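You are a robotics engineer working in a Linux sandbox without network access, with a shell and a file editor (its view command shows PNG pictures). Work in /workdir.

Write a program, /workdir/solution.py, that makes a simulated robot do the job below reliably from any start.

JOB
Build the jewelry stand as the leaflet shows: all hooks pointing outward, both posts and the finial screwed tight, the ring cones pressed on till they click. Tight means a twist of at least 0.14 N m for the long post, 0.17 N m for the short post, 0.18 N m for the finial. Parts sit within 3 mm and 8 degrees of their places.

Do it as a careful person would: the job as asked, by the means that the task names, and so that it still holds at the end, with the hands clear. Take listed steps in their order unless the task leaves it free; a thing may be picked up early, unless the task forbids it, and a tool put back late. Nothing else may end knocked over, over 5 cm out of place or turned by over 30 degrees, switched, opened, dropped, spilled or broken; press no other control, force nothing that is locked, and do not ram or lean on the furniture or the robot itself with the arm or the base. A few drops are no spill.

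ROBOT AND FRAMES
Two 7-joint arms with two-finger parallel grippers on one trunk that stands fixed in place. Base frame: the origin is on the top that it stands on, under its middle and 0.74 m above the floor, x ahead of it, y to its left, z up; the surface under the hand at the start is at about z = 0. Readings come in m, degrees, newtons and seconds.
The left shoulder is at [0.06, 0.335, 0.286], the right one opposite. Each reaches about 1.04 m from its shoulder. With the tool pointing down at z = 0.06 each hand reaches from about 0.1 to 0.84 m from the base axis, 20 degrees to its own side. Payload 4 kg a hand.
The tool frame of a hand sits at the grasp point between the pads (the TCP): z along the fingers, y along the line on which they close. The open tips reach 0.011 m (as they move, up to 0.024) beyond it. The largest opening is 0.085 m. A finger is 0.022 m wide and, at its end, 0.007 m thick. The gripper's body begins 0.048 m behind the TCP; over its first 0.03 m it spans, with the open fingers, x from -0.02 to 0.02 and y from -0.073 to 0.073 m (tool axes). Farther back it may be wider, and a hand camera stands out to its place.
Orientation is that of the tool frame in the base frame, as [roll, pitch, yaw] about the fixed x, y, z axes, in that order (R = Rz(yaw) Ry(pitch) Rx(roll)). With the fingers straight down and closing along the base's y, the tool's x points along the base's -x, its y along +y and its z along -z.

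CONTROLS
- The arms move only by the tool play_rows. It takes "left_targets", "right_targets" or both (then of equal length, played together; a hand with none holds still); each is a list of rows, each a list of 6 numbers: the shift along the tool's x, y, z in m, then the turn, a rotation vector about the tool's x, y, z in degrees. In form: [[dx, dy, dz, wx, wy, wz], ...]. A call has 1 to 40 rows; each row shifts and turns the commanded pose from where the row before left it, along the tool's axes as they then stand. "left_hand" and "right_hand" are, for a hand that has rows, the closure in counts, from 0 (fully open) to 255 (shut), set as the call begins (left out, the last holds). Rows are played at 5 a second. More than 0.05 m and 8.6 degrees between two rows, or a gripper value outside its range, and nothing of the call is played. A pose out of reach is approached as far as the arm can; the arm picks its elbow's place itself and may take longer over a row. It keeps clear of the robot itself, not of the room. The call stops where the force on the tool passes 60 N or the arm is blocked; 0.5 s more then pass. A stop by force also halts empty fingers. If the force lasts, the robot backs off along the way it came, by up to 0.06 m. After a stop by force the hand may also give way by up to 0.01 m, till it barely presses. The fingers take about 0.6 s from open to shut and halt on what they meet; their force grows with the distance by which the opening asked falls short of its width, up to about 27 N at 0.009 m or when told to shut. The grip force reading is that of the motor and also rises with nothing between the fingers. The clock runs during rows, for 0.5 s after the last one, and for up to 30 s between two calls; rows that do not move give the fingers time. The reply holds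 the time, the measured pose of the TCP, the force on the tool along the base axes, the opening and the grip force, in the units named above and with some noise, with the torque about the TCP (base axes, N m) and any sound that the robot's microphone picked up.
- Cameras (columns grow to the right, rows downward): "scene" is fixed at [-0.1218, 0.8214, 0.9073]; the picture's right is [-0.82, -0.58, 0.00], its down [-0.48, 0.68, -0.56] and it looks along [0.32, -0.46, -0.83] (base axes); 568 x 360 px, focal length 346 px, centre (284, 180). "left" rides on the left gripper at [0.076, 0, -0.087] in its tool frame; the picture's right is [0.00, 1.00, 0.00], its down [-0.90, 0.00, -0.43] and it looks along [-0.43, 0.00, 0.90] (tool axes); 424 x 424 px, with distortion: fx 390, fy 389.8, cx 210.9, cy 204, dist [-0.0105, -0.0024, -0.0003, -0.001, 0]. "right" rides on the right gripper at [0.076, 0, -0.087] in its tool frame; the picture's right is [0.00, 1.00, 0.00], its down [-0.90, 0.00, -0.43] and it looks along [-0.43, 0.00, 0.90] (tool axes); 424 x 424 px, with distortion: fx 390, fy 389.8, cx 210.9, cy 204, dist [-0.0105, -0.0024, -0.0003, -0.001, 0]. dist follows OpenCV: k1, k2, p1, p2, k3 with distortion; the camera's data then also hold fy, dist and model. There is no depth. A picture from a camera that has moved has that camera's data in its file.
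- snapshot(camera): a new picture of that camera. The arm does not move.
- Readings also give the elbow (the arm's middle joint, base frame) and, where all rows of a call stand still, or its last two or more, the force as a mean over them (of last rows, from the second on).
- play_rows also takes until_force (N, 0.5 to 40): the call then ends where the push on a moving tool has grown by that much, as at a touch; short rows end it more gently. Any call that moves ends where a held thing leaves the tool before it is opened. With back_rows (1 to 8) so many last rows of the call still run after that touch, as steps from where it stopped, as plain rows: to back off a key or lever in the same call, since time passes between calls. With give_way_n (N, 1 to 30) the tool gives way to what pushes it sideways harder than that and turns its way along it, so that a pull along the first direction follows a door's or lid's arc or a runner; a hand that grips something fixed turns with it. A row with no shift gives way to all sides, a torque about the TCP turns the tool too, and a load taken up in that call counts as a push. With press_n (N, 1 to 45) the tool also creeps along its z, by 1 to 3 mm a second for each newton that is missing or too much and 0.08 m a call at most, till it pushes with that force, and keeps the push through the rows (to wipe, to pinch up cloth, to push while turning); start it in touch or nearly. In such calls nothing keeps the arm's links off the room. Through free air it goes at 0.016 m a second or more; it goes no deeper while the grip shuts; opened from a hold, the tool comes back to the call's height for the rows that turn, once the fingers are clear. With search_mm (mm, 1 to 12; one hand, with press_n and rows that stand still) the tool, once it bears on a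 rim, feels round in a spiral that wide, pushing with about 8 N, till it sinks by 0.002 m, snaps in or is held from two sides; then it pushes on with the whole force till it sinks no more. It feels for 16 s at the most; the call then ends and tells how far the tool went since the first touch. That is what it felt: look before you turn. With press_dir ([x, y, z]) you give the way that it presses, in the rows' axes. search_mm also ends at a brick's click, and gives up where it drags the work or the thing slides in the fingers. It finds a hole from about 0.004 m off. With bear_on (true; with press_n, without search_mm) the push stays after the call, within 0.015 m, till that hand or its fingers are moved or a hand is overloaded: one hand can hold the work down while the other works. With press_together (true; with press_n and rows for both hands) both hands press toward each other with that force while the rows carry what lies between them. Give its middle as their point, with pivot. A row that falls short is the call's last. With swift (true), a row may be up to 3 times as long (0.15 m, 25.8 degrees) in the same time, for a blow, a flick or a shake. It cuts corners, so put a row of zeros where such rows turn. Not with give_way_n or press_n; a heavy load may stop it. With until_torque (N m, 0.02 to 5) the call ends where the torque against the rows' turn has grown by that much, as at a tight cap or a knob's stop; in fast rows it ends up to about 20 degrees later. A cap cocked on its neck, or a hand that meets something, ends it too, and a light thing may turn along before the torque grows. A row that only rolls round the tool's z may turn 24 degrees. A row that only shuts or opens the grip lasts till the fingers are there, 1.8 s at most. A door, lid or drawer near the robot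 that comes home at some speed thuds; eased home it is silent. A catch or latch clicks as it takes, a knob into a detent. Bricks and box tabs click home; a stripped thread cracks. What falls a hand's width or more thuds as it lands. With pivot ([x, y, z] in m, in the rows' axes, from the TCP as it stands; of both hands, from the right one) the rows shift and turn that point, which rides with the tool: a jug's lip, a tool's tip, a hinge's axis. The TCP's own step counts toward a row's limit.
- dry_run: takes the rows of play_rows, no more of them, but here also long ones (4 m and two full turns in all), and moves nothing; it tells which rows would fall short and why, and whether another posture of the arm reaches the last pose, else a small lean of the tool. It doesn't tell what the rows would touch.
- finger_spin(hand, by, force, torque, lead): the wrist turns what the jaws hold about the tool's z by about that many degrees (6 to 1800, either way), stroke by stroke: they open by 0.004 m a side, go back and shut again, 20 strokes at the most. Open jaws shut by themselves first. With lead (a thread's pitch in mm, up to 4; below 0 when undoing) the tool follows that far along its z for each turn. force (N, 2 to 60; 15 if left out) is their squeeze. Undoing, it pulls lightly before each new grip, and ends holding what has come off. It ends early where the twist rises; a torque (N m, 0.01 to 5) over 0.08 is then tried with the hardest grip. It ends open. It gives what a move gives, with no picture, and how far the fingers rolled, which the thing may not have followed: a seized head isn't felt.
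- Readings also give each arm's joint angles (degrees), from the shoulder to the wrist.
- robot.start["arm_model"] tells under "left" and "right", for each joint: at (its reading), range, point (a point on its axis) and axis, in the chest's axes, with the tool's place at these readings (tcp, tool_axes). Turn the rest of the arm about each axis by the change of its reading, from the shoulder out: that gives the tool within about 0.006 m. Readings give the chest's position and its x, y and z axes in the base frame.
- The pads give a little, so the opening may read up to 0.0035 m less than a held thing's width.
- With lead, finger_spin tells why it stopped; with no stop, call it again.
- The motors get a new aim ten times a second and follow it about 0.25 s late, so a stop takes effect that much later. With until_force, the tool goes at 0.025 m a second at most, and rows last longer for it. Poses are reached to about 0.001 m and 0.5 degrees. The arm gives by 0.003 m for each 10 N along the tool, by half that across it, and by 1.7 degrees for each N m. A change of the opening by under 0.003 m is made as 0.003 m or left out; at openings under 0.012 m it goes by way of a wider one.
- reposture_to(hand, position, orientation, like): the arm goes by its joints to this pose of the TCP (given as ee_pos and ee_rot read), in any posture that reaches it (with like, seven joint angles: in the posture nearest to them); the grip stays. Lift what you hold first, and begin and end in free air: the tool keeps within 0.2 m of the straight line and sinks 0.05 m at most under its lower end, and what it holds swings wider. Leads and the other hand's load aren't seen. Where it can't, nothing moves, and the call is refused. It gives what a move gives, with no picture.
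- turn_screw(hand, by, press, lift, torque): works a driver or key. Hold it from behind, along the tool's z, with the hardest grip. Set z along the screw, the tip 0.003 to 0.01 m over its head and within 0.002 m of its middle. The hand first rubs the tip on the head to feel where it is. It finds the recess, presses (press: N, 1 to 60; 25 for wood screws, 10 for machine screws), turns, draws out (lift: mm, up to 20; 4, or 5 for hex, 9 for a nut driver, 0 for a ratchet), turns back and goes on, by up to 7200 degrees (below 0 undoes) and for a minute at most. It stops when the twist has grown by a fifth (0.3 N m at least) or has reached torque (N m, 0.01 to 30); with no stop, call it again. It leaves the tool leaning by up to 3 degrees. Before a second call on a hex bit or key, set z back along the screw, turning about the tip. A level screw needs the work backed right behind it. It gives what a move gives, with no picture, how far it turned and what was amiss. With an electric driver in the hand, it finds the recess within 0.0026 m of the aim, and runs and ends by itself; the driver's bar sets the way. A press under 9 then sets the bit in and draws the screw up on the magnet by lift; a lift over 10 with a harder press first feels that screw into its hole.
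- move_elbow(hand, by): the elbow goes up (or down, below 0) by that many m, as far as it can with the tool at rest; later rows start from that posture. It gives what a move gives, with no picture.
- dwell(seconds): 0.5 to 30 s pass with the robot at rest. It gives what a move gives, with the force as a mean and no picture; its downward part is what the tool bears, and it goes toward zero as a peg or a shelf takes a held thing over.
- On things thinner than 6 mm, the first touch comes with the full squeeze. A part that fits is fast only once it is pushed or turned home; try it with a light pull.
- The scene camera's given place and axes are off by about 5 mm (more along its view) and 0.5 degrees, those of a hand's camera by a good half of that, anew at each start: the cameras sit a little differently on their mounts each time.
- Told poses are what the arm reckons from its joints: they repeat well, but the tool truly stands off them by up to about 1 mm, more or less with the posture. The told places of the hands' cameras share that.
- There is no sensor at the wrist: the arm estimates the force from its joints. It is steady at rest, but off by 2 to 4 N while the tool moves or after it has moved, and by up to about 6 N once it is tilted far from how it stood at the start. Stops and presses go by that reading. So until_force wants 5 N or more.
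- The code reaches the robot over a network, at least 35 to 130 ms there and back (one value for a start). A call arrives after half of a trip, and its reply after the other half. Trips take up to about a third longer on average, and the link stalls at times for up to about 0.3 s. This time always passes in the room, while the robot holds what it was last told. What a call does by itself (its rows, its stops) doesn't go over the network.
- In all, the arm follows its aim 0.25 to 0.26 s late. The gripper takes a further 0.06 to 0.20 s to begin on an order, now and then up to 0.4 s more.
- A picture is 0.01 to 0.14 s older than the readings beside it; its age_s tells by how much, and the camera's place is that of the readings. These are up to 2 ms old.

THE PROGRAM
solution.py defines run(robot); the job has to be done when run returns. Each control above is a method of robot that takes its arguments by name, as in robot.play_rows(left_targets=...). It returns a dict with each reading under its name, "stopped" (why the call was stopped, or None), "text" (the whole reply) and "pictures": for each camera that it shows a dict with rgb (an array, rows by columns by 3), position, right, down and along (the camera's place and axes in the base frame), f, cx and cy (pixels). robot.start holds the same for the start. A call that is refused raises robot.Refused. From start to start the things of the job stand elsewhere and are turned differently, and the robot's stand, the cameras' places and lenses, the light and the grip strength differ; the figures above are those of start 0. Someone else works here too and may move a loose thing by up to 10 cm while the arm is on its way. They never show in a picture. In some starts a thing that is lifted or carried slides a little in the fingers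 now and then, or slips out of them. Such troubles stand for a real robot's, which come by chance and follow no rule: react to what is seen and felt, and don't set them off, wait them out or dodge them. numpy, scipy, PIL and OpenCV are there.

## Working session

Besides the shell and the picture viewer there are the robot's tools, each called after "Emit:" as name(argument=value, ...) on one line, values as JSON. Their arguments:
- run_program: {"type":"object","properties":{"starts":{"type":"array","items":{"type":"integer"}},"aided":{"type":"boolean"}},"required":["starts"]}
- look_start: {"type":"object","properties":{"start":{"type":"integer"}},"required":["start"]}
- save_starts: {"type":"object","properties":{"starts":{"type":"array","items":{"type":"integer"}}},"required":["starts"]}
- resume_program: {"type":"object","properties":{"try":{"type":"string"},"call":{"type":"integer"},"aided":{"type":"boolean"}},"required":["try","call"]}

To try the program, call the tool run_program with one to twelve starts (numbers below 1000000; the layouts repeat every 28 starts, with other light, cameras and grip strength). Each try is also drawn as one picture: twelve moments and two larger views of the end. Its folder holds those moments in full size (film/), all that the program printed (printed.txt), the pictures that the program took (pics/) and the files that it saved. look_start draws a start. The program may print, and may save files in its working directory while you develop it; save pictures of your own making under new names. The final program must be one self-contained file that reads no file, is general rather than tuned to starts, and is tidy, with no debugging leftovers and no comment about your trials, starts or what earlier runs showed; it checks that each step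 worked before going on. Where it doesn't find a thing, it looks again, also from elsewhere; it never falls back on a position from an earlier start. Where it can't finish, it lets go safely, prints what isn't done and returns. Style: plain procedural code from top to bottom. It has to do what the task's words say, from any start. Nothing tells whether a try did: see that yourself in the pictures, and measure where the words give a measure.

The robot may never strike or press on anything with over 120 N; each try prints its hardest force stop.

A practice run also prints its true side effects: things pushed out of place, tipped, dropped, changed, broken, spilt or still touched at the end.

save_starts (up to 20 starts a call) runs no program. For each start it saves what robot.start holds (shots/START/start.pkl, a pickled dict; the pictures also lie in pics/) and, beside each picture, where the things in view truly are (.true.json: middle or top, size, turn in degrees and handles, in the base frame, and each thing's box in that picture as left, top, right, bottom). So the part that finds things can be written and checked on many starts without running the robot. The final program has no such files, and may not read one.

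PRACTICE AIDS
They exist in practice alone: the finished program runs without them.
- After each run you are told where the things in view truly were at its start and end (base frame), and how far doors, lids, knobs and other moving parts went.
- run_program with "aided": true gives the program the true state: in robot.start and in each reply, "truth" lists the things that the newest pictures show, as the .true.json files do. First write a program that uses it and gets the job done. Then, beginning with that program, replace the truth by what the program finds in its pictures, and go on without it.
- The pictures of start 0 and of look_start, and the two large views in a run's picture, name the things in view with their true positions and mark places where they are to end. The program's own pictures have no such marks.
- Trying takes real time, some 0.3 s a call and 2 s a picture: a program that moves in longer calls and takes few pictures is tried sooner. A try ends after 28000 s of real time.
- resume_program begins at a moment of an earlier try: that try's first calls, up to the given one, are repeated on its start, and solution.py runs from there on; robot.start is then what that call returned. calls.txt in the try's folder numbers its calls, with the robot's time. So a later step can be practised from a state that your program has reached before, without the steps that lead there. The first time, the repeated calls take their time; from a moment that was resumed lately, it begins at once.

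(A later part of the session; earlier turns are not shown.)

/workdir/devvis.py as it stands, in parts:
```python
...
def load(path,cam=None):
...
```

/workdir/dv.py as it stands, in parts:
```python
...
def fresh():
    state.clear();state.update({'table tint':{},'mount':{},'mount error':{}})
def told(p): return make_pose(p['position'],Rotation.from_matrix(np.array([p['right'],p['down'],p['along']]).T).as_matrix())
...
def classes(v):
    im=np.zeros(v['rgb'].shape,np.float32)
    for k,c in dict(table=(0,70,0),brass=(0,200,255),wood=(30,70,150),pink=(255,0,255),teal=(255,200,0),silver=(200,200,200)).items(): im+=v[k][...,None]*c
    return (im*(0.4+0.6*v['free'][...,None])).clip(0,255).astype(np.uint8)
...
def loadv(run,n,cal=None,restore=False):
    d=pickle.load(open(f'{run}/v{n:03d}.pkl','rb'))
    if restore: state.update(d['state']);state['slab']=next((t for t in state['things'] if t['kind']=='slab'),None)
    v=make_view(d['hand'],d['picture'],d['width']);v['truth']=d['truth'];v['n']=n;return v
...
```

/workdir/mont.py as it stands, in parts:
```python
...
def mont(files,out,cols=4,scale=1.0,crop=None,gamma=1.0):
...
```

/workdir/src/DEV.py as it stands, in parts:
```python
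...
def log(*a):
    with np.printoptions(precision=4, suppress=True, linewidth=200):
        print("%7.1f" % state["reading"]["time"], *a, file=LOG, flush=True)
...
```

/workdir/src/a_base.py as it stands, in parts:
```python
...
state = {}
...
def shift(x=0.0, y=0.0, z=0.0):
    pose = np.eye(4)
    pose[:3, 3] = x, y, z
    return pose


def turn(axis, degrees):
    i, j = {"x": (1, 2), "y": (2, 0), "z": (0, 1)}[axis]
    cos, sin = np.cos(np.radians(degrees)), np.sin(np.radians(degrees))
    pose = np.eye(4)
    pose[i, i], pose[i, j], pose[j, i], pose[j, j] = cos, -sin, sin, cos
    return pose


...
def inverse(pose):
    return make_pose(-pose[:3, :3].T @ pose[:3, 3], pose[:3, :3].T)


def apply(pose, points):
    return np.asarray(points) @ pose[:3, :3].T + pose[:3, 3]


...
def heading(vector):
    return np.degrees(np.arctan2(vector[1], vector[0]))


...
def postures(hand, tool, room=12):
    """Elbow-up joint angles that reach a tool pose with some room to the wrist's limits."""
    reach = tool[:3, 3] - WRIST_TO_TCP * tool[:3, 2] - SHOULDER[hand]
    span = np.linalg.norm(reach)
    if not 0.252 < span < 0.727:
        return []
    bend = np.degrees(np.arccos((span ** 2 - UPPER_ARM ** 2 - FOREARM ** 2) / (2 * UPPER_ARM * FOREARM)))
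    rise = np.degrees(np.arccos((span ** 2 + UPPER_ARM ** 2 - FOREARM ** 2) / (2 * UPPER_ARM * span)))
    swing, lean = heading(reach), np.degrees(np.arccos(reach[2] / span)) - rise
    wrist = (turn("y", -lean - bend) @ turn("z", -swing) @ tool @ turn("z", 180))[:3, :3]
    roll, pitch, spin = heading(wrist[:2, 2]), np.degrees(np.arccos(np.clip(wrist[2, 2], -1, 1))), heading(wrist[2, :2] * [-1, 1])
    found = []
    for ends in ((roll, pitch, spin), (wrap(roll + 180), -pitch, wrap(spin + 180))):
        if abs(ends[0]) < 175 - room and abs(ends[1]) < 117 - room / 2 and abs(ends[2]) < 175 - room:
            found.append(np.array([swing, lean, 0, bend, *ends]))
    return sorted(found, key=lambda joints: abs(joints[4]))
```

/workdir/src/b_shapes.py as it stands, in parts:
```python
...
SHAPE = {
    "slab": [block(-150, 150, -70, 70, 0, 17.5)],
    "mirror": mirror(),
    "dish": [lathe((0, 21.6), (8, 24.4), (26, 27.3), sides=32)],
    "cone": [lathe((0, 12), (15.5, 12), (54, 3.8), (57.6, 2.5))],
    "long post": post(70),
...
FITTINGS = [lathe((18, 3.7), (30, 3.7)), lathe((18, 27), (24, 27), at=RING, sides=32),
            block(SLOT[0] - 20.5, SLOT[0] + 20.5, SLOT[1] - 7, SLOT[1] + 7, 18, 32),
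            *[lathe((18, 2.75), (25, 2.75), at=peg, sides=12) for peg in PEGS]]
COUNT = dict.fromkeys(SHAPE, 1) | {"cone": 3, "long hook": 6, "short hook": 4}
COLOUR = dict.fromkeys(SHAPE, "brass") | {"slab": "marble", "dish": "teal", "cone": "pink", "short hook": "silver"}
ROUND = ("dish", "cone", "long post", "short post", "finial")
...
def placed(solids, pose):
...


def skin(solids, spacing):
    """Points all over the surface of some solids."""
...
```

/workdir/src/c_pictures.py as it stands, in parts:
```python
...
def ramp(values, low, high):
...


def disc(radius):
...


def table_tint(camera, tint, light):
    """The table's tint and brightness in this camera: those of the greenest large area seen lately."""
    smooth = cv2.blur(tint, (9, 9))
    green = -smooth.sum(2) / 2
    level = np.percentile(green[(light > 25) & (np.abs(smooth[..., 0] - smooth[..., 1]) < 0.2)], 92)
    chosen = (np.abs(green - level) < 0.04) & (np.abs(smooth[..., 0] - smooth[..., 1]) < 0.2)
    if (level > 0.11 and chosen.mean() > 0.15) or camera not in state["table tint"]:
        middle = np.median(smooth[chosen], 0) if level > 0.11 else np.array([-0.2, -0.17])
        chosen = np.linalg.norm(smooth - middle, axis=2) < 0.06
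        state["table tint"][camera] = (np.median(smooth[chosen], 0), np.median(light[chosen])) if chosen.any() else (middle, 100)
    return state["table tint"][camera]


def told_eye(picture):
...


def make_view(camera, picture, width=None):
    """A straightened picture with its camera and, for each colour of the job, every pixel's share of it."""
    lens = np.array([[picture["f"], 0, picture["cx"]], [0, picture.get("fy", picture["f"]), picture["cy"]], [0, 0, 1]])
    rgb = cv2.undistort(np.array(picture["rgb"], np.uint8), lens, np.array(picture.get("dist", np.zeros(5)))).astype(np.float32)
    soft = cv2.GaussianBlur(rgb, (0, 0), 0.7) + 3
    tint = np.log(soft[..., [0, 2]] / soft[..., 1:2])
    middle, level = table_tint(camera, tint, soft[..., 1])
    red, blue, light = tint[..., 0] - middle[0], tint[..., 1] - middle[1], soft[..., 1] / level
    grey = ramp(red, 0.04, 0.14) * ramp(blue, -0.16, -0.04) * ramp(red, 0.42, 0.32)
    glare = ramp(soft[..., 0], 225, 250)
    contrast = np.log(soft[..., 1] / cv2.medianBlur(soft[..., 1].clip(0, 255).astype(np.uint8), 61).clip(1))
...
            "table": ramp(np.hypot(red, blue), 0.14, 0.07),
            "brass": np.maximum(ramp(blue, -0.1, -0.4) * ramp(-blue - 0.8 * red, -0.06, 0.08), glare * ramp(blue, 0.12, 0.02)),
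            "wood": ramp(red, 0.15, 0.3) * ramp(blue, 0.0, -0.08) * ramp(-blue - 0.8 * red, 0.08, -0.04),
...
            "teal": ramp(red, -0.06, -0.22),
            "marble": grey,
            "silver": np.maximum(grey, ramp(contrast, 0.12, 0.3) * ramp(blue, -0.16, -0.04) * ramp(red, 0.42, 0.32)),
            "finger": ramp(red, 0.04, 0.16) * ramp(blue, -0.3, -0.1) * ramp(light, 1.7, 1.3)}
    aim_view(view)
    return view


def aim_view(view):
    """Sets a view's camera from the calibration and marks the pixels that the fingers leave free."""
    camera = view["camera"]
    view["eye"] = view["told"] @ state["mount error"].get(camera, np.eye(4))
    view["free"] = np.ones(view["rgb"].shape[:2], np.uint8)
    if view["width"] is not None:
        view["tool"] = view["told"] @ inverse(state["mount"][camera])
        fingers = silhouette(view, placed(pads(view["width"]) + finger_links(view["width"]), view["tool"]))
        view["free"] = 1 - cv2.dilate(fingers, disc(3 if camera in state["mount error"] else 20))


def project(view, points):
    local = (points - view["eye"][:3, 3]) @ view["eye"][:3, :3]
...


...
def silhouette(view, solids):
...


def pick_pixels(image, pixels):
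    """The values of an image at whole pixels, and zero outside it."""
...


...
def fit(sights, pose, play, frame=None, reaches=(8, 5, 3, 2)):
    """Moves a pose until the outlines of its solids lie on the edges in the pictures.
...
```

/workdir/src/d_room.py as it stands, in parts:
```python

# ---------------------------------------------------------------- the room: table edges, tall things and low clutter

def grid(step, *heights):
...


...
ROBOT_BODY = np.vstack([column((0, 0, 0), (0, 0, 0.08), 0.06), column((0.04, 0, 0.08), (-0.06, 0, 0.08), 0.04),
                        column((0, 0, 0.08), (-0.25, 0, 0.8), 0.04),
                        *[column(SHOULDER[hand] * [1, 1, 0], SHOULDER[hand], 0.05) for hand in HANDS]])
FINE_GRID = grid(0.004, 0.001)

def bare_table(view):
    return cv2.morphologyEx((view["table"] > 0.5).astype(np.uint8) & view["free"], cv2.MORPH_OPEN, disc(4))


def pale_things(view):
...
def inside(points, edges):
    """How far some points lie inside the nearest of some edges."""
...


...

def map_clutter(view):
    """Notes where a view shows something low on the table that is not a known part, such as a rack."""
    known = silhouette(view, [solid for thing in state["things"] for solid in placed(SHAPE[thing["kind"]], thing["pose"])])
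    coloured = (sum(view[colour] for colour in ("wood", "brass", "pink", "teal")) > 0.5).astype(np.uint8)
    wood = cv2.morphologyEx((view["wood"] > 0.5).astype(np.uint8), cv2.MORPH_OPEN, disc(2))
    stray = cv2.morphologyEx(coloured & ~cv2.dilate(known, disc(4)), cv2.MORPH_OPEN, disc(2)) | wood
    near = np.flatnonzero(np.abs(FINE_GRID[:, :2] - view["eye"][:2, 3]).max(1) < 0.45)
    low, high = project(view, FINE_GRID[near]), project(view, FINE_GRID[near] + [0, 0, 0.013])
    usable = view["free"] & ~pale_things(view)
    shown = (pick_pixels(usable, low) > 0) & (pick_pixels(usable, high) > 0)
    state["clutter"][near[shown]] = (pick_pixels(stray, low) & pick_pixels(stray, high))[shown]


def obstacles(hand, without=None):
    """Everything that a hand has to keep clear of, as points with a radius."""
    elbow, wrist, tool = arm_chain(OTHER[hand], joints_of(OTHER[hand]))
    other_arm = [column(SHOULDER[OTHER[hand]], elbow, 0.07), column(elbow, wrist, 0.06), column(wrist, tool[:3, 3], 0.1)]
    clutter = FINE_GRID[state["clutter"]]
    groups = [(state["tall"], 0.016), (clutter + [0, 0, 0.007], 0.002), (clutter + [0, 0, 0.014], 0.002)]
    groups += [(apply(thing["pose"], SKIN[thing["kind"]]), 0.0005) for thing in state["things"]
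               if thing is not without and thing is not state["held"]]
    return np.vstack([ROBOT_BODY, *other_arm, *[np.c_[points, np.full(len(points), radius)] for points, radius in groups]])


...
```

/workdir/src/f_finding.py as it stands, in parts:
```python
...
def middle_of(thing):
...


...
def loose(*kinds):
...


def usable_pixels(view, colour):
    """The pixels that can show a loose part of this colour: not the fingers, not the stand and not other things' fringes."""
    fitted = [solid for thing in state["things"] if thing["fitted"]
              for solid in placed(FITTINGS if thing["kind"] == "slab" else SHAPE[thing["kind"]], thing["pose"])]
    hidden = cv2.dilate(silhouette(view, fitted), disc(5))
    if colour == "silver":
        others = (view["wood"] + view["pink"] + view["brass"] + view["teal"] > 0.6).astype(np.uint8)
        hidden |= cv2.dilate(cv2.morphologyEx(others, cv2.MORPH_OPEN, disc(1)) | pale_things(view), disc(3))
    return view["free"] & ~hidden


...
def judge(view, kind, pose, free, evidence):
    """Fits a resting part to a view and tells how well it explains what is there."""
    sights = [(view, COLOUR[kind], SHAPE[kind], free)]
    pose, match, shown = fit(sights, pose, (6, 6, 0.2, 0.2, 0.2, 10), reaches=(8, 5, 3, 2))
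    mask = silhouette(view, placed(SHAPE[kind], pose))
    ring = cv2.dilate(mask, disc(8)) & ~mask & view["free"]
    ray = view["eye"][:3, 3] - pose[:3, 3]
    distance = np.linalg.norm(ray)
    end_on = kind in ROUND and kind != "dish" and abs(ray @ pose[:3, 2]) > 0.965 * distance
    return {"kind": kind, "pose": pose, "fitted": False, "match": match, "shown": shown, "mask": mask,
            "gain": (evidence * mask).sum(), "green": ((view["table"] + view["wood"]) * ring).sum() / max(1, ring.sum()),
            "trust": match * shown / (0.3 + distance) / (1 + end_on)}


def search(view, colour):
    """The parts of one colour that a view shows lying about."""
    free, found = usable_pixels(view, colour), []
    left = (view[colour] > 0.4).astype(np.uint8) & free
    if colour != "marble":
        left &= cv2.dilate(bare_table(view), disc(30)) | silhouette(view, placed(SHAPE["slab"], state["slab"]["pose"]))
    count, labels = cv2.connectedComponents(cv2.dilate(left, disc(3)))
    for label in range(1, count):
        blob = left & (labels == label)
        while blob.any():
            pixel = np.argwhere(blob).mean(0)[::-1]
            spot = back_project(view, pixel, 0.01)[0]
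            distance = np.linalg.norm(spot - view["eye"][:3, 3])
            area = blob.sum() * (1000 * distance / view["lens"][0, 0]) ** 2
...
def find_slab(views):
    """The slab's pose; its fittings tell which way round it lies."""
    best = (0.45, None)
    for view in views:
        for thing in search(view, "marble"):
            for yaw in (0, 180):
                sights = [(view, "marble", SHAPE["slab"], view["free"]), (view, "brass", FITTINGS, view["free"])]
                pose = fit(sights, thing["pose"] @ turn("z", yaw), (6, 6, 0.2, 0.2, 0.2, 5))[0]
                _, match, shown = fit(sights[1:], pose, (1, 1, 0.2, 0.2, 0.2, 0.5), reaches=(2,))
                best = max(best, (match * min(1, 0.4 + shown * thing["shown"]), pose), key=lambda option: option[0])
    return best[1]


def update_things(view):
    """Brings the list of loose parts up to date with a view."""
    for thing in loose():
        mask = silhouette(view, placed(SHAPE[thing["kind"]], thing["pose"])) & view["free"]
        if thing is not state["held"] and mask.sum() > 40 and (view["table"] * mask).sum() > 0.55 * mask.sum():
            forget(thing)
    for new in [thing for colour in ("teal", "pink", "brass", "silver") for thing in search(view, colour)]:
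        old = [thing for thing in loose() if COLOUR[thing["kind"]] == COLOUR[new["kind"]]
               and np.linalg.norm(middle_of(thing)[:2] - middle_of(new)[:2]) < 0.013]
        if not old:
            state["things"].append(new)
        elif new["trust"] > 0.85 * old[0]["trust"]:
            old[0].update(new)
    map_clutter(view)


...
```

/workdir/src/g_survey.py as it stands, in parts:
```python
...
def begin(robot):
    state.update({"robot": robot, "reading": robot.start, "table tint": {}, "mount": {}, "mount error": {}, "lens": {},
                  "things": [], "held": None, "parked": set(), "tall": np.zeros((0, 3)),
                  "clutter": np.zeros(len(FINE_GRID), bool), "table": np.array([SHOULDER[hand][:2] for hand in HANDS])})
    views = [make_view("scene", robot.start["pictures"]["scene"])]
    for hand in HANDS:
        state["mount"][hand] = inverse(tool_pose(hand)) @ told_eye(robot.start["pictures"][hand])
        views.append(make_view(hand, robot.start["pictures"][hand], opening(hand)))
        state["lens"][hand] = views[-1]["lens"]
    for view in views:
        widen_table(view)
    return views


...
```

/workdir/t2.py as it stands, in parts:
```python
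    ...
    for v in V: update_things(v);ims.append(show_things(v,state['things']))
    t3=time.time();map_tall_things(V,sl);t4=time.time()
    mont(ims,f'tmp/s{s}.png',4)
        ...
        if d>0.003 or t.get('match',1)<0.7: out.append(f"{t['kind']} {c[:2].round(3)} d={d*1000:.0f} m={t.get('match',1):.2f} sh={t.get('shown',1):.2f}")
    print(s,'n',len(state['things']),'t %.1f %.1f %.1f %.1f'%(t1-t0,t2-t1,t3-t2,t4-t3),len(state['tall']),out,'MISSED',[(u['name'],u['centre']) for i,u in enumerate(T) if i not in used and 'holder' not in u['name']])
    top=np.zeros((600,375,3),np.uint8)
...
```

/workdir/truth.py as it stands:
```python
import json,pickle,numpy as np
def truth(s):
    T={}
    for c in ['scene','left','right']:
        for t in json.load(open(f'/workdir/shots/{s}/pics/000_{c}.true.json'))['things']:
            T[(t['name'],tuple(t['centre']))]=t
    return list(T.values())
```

View /workdir/tmp/a.png

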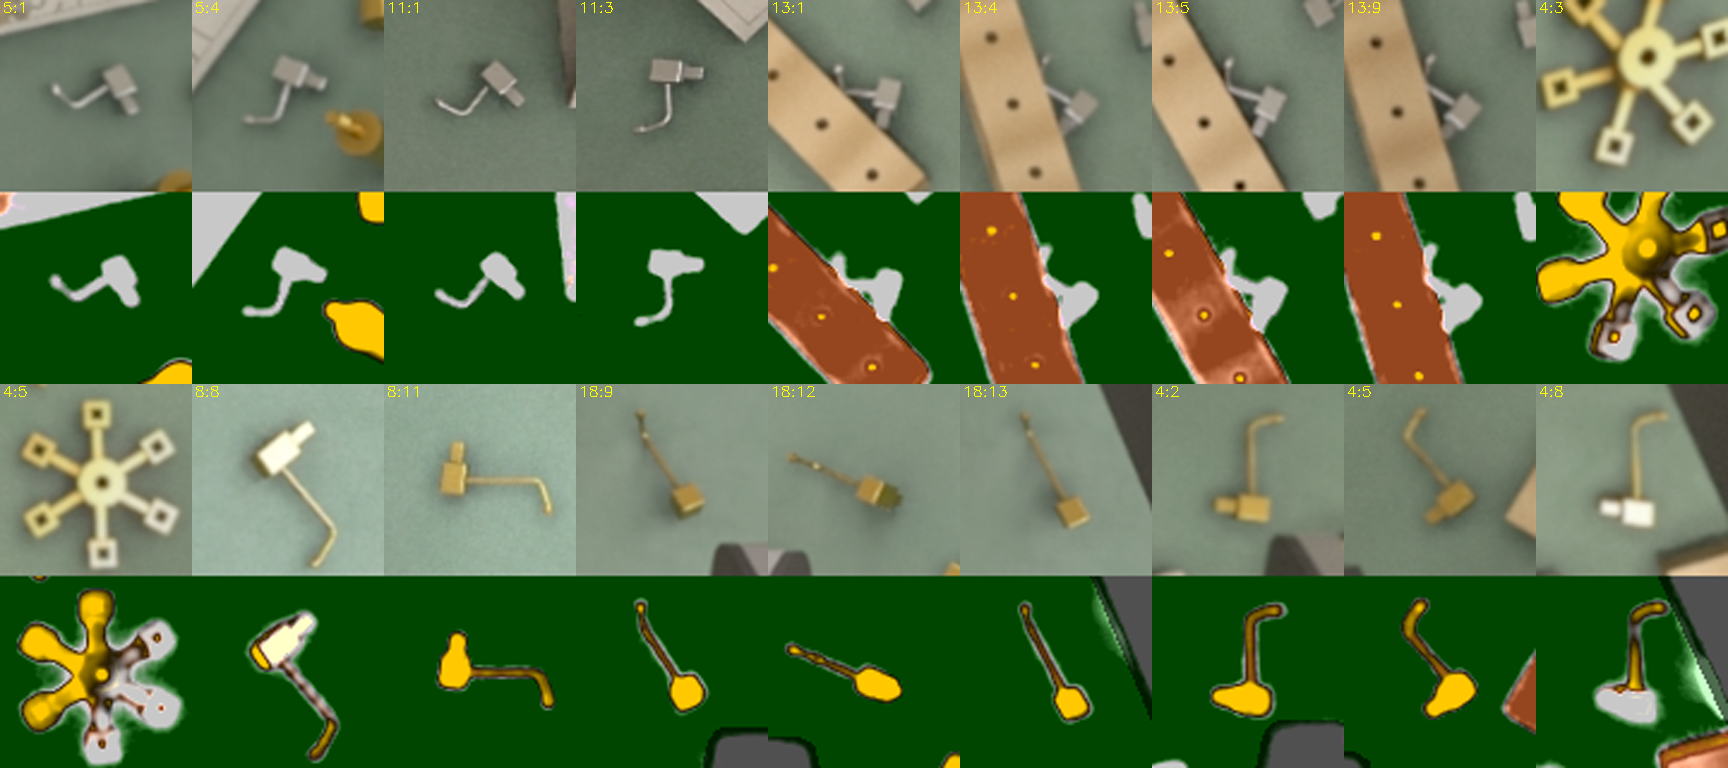

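```bash
cd /workdir && python - <<'EOF'
def sub(p,*pairs):
    s=open(p).read()
    for a,b in zip(pairs[::2],pairs[1::2]):
        assert a in s,(p,a)
        s=s.replace(a,b)
    open(p,'w').write(s)
open('sub.py','w').write('''def sub(p,*pairs):
    p='/workdir/src/'+p;s=open(p).read()
    for a,b in zip(pairs[::2],pairs[1::2]):
        assert s.count(a)==1,(p,s.count(a),a)
        s=s.replace(a,b)
    open(p,'w').write(s)
def redef(p,name,text):
    import re
    p='/workdir/src/'+p;s=open(p).read()
    m=re.search(r'^def '+name+r'\\(.*?(?=\\n\\n\\n|\\Z)',s,re.S|re.M);assert m,name
    t=text.strip('\\n')
    s=(s[:m.start()]+t+s[m.end():]) if t else (s[:m.start()].rstrip('\\n')+s[m.end():])
    open(p,'w').write(s.rstrip('\\n')+'\\n')
''')
from sub import *
sub('b_shapes.py','dict.fromkeys(SHAPE, "brass") | {"slab": "marble", "dish": "teal", "cone": "pink", "short hook": "silver"}','dict.fromkeys(SHAPE, "metal") | {"slab": "marble", "dish": "teal", "cone": "pink"}',
'COUNT = ','LEAFLET = [np.array([[x, y, z] for x, z in ((0, 0), (152, 260), (162, 260), (192, 0)) for y in (-216, 216)]) / 1000]\nCOUNT = ')
redef('c_pictures.py','make_view','''
def make_view(camera, picture, width=None):
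    """A straightened picture with its camera and, for each colour of the job, every pixel's share of it."""
    lens = np.array([[picture["f"], 0, picture["cx"]], [0, picture.get("fy", picture["f"]), picture["cy"]], [0, 0, 1]])
    rgb = cv2.undistort(np.array(picture["rgb"], np.uint8), lens, np.array(picture.get("dist", np.zeros(5)))).astype(np.float32)
    soft = cv2.GaussianBlur(rgb, (0, 0), 0.7) + 3
    tint = np.log(soft[..., [0, 2]] / soft[..., 1:2])
    middle, level = table_tint(camera, tint, soft[..., 1])
    red, blue, light = tint[..., 0] - middle[0], tint[..., 1] - middle[1], soft[..., 1] / level
    view = {"camera": camera, "rgb": rgb, "lens": lens, "told": told_eye(picture), "width": width, "light": light,
            "table": ramp(np.hypot(red, blue), 0.14, 0.07),
            "brass": ramp(blue, -0.1, -0.4) * ramp(-blue - 0.8 * red, -0.06, 0.08),
            "wood": ramp(red, 0.22, 0.32) * ramp(blue, 0.0, -0.08) * ramp(-blue - 0.8 * red, 0.08, -0.04),
            "pink": ramp(red, 0.24, 0.4) * ramp(blue, -0.05, 0.05),
            "teal": ramp(red, -0.06, -0.22),
            "marble": ramp(red, 0.04, 0.14) * ramp(blue, -0.16, -0.04) * ramp(red, 0.42, 0.32),
            "finger": ramp(red, 0.04, 0.16) * ramp(blue, -0.3, -0.1) * ramp(light, 1.7, 1.3)}
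    size = 0.001 * lens[0, 0] / view["told"][2, 3]
    pale = tidy(sum(view[colour] for colour in ("table", "wood", "brass", "pink", "teal")) < 0.5, 2 * size)
    view["pale"] = tidy(cv2.morphologyEx(tidy(pale, 6 * size), cv2.MORPH_CLOSE, disc(7 * size)), 22 * size)
    view["pale"] = cv2.dilate(view["pale"], disc(11 * size)) & pale | view["pale"]
    others = view["pale"] | tidy(view["wood"] > 0.5, 3 * size) | tidy(view["pink"] + view["teal"] > 0.5, 2 * size)
    view["fringe"] = cv2.dilate(others, disc(3))
    view["metal"] = np.maximum(view["brass"], ramp(np.hypot(np.maximum(red, 0), blue), 0.06, 0.17) * (1 - view["fringe"]))
    aim_view(view)
    return view
''')
sub('c_pictures.py','def table_tint(','''def tidy(mask, radius):
    """A mask without its specks and thin streaks."""
    return cv2.morphologyEx(mask.astype(np.uint8), cv2.MORPH_OPEN, disc(max(1, radius)))


def table_tint(''')
redef('d_room.py','pale_things','')
redef('d_room.py','bare_table','''
def bare_table(view):
    return tidy((view["table"] > 0.5) & view["free"], 4)
''')
redef('d_room.py','map_tall_things','''
def map_leaflet(views):
    """Places the leaflet, as an obstacle, on the large patch of the table that is always hidden by something pale."""
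    cells, slab = grid(0.01, 0), state["slab"]["pose"]
    local = np.abs(apply(inverse(slab), cells))
    cells = cells[(inside(cells, state["edges"]) > 0.03) & (local[:, :2] > [0.17, 0.09]).any(1) & (local.max(1) < 0.55)]
    hidden, bare = np.zeros((2, len(cells)), bool)
    for view in views:
        hidden |= pick_pixels(view["free"] & view["pale"], project(view, cells)) > 0
        bare |= pick_pixels(view["free"] & ~cv2.dilate(view["pale"], disc(1)), project(view, cells)) > 0
    cells = cells[hidden & ~bare & (cKDTree(ROBOT_BODY[:, :2]).query(cells[:, :2])[0] > 0.12)]
    crowd = cKDTree(cells).query_ball_point(cells, 0.12, return_length=True)
    if len(cells) == 0 or crowd.max() < 150:
        return
    core = cells[crowd > 0.8 * crowd.max()].mean(0)
    cells, options = cells[np.linalg.norm(cells - core, axis=1) < 0.28], []
    for yaw in heading(core - slab[:3, 3]) + np.arange(-50, 50):
        local = apply(turn("z", -yaw), cells)
        front = np.percentile(local[:, 0], 1.5)
        foot = local[local[:, 0] < front + 0.03, 1]
        options.append((len(foot), turn("z", yaw) @ shift(front, np.median(foot))))
    pose = max(options, key=lambda option: option[0])[1]
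    pose = fit([(view, "marble", LEAFLET, view["free"]) for view in views], pose, (10, 10, 0.1, 0.1, 0.1, 3), reaches=(16, 10, 5))[0]
    state["leaflet"] = apply(pose, skin(LEAFLET, 0.012))
''')
redef('d_room.py','map_clutter','''
def map_clutter(view):
    """Notes where a view shows something low on the table that is not a known part, such as a rack."""
    known = silhouette(view, [solid for thing in state["things"] for solid in placed(SHAPE[thing["kind"]], thing["pose"])])
    coloured = (sum(view[colour] for colour in ("wood", "metal", "pink", "teal")) > 0.5) & ~cv2.dilate(known, disc(5))
    stray = tidy(coloured, 2) | tidy(view["wood"] > 0.5, 3)
    near = np.flatnonzero(np.abs(FINE_GRID[:, :2] - view["eye"][:2, 3]).max(1) < 0.45)
    near = near[inside(FINE_GRID[near], state["edges"]) > 0.02]
    low, high = project(view, FINE_GRID[near]), project(view, FINE_GRID[near] + [0, 0, 0.013])
    usable = view["free"] & ~view["pale"] & (stray | ~known)
    shown = (pick_pixels(usable, low) > 0) & (pick_pixels(usable, high) > 0)
    state["clutter"][near[shown]] = (pick_pixels(stray, low) & pick_pixels(stray, high))[shown]
''')
sub('d_room.py','(state["tall"], 0.016)','(state["leaflet"], 0.006)','table edges, tall things and low clutter','table edges, the leaflet and low clutter')
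sub('g_survey.py','"tall": np','"leaflet": np')
redef('f_finding.py','usable_pixels','''
def usable_pixels(view):
    """The pixels that can show a loose part: those that the fingers, what they hold and the stand leave free."""
    solids = [solid for thing in state["things"] if thing["fitted"] or thing is state["held"]
              for solid in placed(FITTINGS if thing["kind"] == "slab" else SHAPE[thing["kind"]], thing["pose"])]
    return view["free"] & ~cv2.dilate(silhouette(view, solids), disc(5))
''')
sub('f_finding.py','free, found = usable_pixels(view, colour), []','found = []','def search(view, colour):','def search(view, colour, free):',
'search(view, "marble")','search(view, "marble", view["free"])',
'''    for new in [thing for colour in ("teal", "pink", "brass", "silver") for thing in search(view, colour)]:
''','''    free, found = usable_pixels(view), []
    for colour in ("teal", "pink", "metal"):
        found += search(view, colour, free)
        free = free & ~cv2.dilate(silhouette(view, [solid for thing in found for solid in placed(SHAPE[thing["kind"]], thing["pose"])]), disc(2))
    for new in found:
''',
'''    return {"kind": kind, "pose": pose, "fitted": False, "match": match,''','''    if COLOUR[kind] == "metal":
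        brass = (view["brass"] * mask).sum() / max(1, (view["metal"] * mask).sum())
        glare = (mask * (view["light"] > 1.9)).sum() > 0.2 * mask.sum()
        match *= 0.4 if (brass > 0.5 if kind == "short hook" else brass < 0.25 and not glare) else 1
    return {"kind": kind, "pose": pose, "fitted": False, "match": match,''',
'''(view["table"] * mask).sum() > 0.55 * mask.sum()''','''((view["table"] + view["wood"]) * mask).sum() > 0.7 * mask.sum()''')
EOF
sed -i "s/silver=(200,200,200)/metal=(120,0,0),pale=(120,120,120)/" dv.py
sed -i "s/map_tall_things(V,sl)/map_leaflet(V)/; s/state\['tall'\]/state['leaflet']/g" t2.py
(python t2.py 0 1 2 4 5 8 > tmp/o1 &  python t2.py 11 13 15 18 22 25 > tmp/o2; wait); sed -E 's/(short post|long post|finial) \[[^]]*\] d=1000/\1/g' tmp/o1 tmp/o2; python -c "
from mont import mont
mont([f'tmp/m{s}.png' for s in (0,1,2,4,5,8,11,13,15,18)],'tmp/a.png',5,0.8)"
```

```text
0 n 21 t 0.3 0.6 8.2 0.0 2789 ['finial m=0.95 sh=1.00'] MISSED []
1 n 23 t 0.5 0.8 9.5 0.1 2789 ['short post m=1.00 sh=1.00', 'long hook [ 0.314 -0.018] d=3 m=0.89 sh=1.00', 'long post [0.349 0.382] d=239 m=0.49 sh=0.60', 'finial m=0.87 sh=1.00', 'long post [0.362 0.14 ] d=42 m=0.78 sh=0.45'] MISSED []
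2 n 21 t 0.4 0.6 9.9 0.1 2789 ['short post m=0.96 sh=1.00', 'mirror [0.319 0.071] d=2 m=0.62 sh=1.00', 'finial m=0.92 sh=1.00', 'long hook [ 0.133 -0.202] d=3 m=0.93 sh=1.00', 'long hook [ 0.168 -0.576] d=4 m=0.91 sh=1.00'] MISSED []
4 n 21 t 0.3 0.6 8.5 0.1 2789 ['short post m=0.95 sh=1.00', 'long post m=0.89 sh=0.92', 'six-way hub [ 0.188 -0.008] d=1 m=0.68 sh=1.00', 'finial m=0.73 sh=1.00'] MISSED []
5 n 22 t 0.3 0.5 9.4 0.0 2789 ['finial m=0.95 sh=1.00', 'long post m=0.98 sh=1.00', 'short post m=0.94 sh=1.00', 'mirror [0.312 0.26 ] d=2 m=0.66 sh=1.00', 'cone [ 0.146 -0.008] d=186 m=0.94 sh=1.00', 'short post m=0.56 sh=0.52', 'short post m=0.51 sh=1.00'] MISSED [('short hook', [0.51, 0.035, 0.007])]
8 n 24 t 0.3 0.5 9.1 0.1 2789 ['finial m=0.98 sh=1.00', 'short hook [ 0.357 -0.123] d=259 m=0.49 sh=0.90', 'short post [ 0.37  -0.049] d=113 m=0.74 sh=0.49', 'long post [ 0.349 -0.116] d=182 m=0.56 sh=0.53'] MISSED []
11 n 20 t 0.4 0.3 8.5 0.1 2789 ['finial m=0.91 sh=1.00', 'short post m=0.97 sh=1.00', 'long post m=0.98 sh=1.00', 'long hook [ 0.195 -0.161] d=4 m=0.93 sh=1.00'] MISSED [('short hook', [0.568, 0.169, 0.007])]
13 n 23 t 0.3 0.6 9.7 0.1 2789 ['finial m=0.82 sh=1.00', 'four-way hub [0.662 0.276] d=3 m=0.89 sh=1.00', 'short hook [0.641 0.491] d=1 m=0.64 sh=1.00', 'short post m=0.96 sh=1.00', 'long post m=0.96 sh=1.00', 'short post m=0.73 sh=0.55', 'mirror [0.514 0.285] d=114 m=0.71 sh=0.62'] MISSED []
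15 n 22 t 0.2 0.6 6.6 0.1 2789 ['cone [ 0.489 -0.092] d=105 m=1.00 sh=1.00', 'finial m=0.96 sh=1.00', 'short post m=0.97 sh=1.00', 'long post m=1.00 sh=1.00', 'long post m=0.49 sh=0.71'] MISSED []
18 n 22 t 0.3 0.7 10.9 0.1 2789 ['short hook [0.231 0.122] d=1 m=0.68 sh=1.00', 'short hook [ 0.18  -0.647] d=596 m=0.47 sh=1.00', 'long post m=0.97 sh=1.00', 'short post m=0.93 sh=1.00', 'finial m=0.93 sh=1.00'] MISSED []
22 n 23 t 0.4 0.6 10.0 0.1 2789 ['short post [0.355 0.161] d=202 m=0.46 sh=0.76', 'dish [0.144 0.265] d=3 m=0.95 sh=1.00', 'short hook [0.139 0.44 ] d=4 m=0.85 sh=1.00', 'short post [0.16  0.111] d=3 m=0.96 sh=1.00', 'six-way hub [ 0.423 -0.158] d=5 m=0.88 sh=1.00', 'short hook [ 0.668 -0.167] d=407 m=0.71 sh=0.53'] MISSED []
25 n 20 t 0.4 0.5 9.9 0.0 2789 ['short hook [0.468 0.039] d=3 m=0.88 sh=1.00', 'short post m=0.90 sh=1.00', 'long post m=0.96 sh=1.00', 'finial m=0.91 sh=1.00', 'cone [ 0.487 -0.407] d=263 m=1.00 sh=1.00'] MISSED [('two-sided mirror', [0.285, 0.155, 0.041])]
```

View /workdir/tmp/a.png

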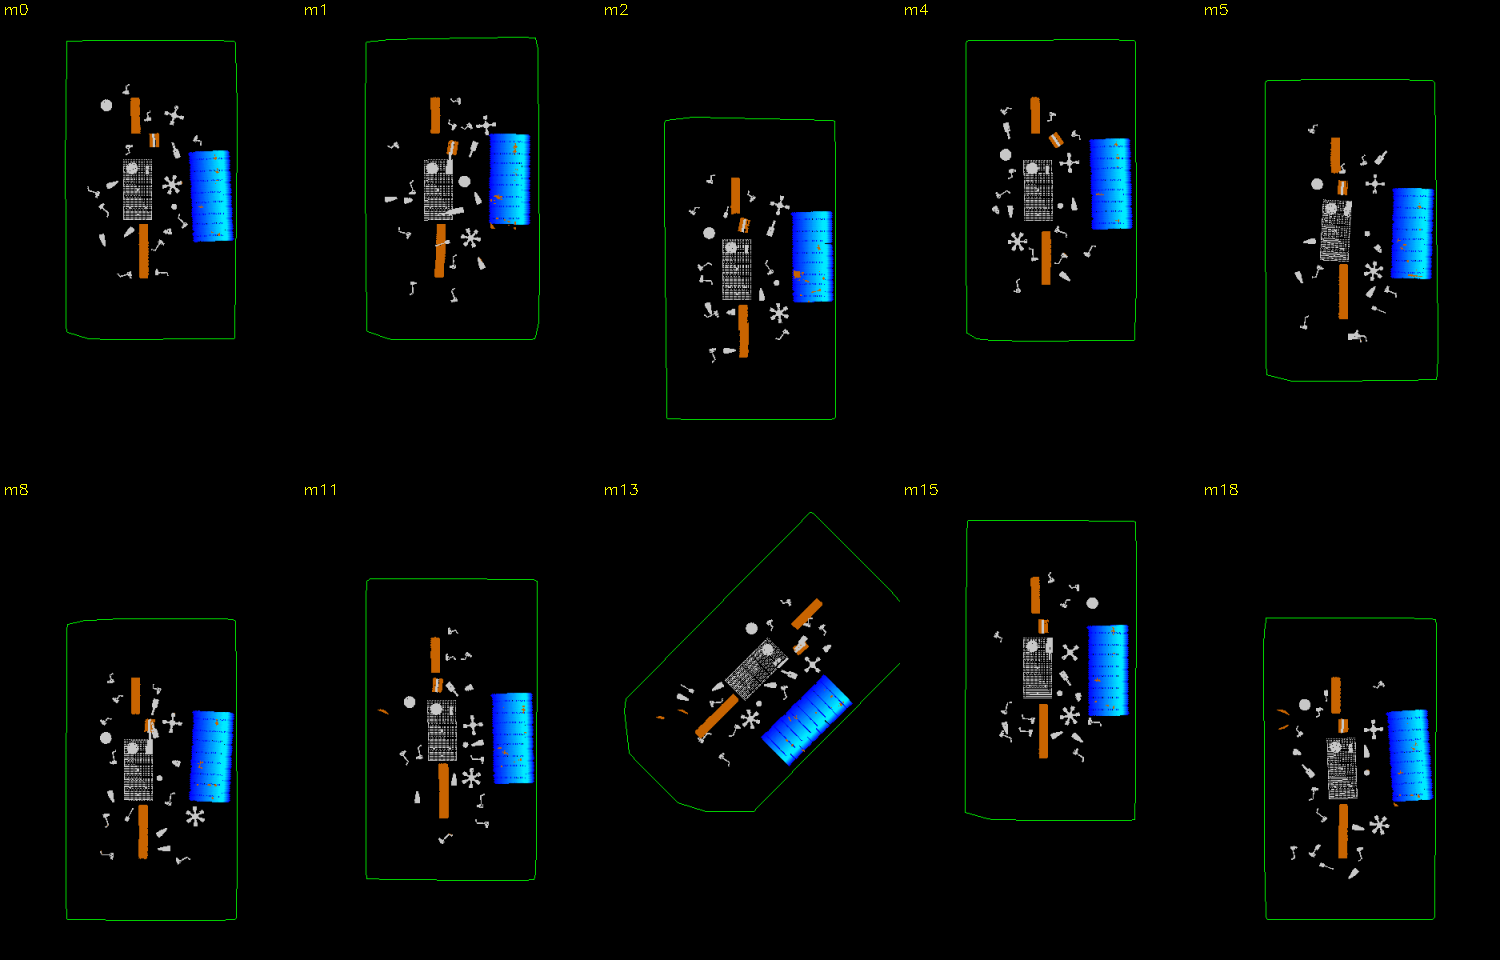

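```bash
cd /workdir && python - <<'EOF'
from sub import *
sub('c_pictures.py','''    view["fringe"] = cv2.dilate(others, disc(3))
    view["metal"] = np.maximum(view["brass"], ramp(np.hypot(np.maximum(red, 0), blue), 0.06, 0.17) * (1 - view["fringe"]))
''','''    view["silver"] = ramp(np.hypot(np.maximum(red, 0), blue), 0.06, 0.17) * (1 - cv2.dilate(others, disc(3)))
''','''        view["free"] = 1 - cv2.dilate(fingers, disc(3 if camera in state["mount error"] else 20))
''','''        view["free"] = 1 - cv2.dilate(fingers, disc(3 if camera in state["mount error"] else 20))
    view["slab"] = silhouette(view, placed(SHAPE["slab"], state["slab"]["pose"]) if state["slab"] else [])
    view["metal"] = np.maximum(view["brass"], view["silver"] * (1 - cv2.dilate(view["slab"], disc(4))))
''')
sub('f_finding.py','silhouette(view, placed(SHAPE["slab"], state["slab"]["pose"]))','view["slab"]')
sub('g_survey.py','"held": None,','"slab": None, "held": None,')
EOF
sed -i "s/state.update({'table tint':{},/state.update({'slab':None,'held':None,'table tint':{},/" dv.py
sed -i "s/    ims=\[\]/    ims=[];[aim_view(v) for v in V]/" t2.py
cat > t3.py <<'EOF'
exec(open('dv.py').read())
for s,P in ((5,(0.51,0.035)),(11,(0.568,0.169)),(25,(0.285,0.155))):
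    run=f'runs/008_start{s}';fresh();state.update(pickle.load(open(run+'/end.pkl','rb')))
    V=[loadv(run,n) for n in pickle.load(open(run+'/survey.pkl','rb')) if n]
    state['slab']={'kind':'slab','pose':find_slab(V),'fitted':True};state['things']=[state['slab']]
    for v in V:
        aim_view(v);update_things(v);p=project(v,np.array([[*P,0.007]]))
        print(s,v['n'],p.round(),[(t['kind'],round(t['trust'],2)) for t in loose() if np.linalg.norm(middle_of(t)[:2]-P)<0.03],pick_pixels(v['pale'],p))
EOF
python t3.py
```

```text
5 1 [[325. 164.]] [('short hook', np.float64(0.93))] [0]
5 2 [[565. 358.]] [('short hook', np.float64(0.93))] [0]
5 3 [[592. 304.]] [('short hook', np.float64(0.93))] [0]
5 4 [[ 45. 183.]] [('short hook', np.float64(0.99))] [0]
5 5 [[-102.  -42.]] [('short hook', np.float64(0.99))] [0]
5 6 [[652. 734.]] [('short hook', np.float64(0.99))] [0]
5 7 [[614. 617.]] [('short hook', np.float64(0.99))] [0]
5 11 [[-131.  281.]] [('short hook', np.float64(0.99))] [0]
5 12 [[-221.  129.]] [('short hook', np.float64(0.99))] [0]
5 13 [[ 52. 282.]] [] [1]
5 14 [[-273.  651.]] [] [0]
5 15 [[  6. 540.]] [] [0]
5 16 [[ 403. -192.]] [] [0]
11 1 [[322. 167.]] [('short hook', np.float64(0.89))] [0]
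11 2 [[ 107. -158.]] [('short hook', np.float64(0.89))] [0]
11 3 [[ 45. 189.]] [('short hook', np.float64(0.92))] [0]
11 4 [[561. 351.]] [('short hook', np.float64(0.92))] [0]
11 5 [[591. 298.]] [('short hook', np.float64(0.92))] [0]
11 6 [[-174.  423.]] [('short hook', np.float64(0.92))] [0]
11 10 [[-222.  266.]] [('short hook', np.float64(0.92))] [0]
11 11 [[-386.  738.]] [('short hook', np.float64(0.92))] [0]
11 12 [[-172.  481.]] [('short hook', np.float64(0.92))] [0]
11 13 [[-13. 223.]] [] [0]
11 14 [[-292.  537.]] [] [0]
11 15 [[-298. 1137.]] [] [0]
25 1 [[340. 369.]] [('mirror', np.float64(0.45))] [0]
25 2 [[409. 206.]] [('mirror', np.float64(0.45))] [0]
25 3 [[184. 323.]] [('mirror', np.float64(1.15))] [0]
25 4 [[432. 527.]] [('mirror', np.float64(1.15))] [0]
25 5 [[407. 306.]] [('mirror', np.float64(1.15))] [1]
25 6 [[124.  84.]] [('mirror', np.float64(1.15))] [0]
25 7 [[ 39. 409.]] [] [0]
25 11 [[-206.  484.]] [] [0]
25 12 [[-125.  397.]] [] [0]
25 13 [[-185.  883.]] [] [0]
25 14 [[-81. 421.]] [] [0]
25 15 [[ -10. 1111.]] [] [0]
25 16 [[-223.  767.]] [] [0]
```

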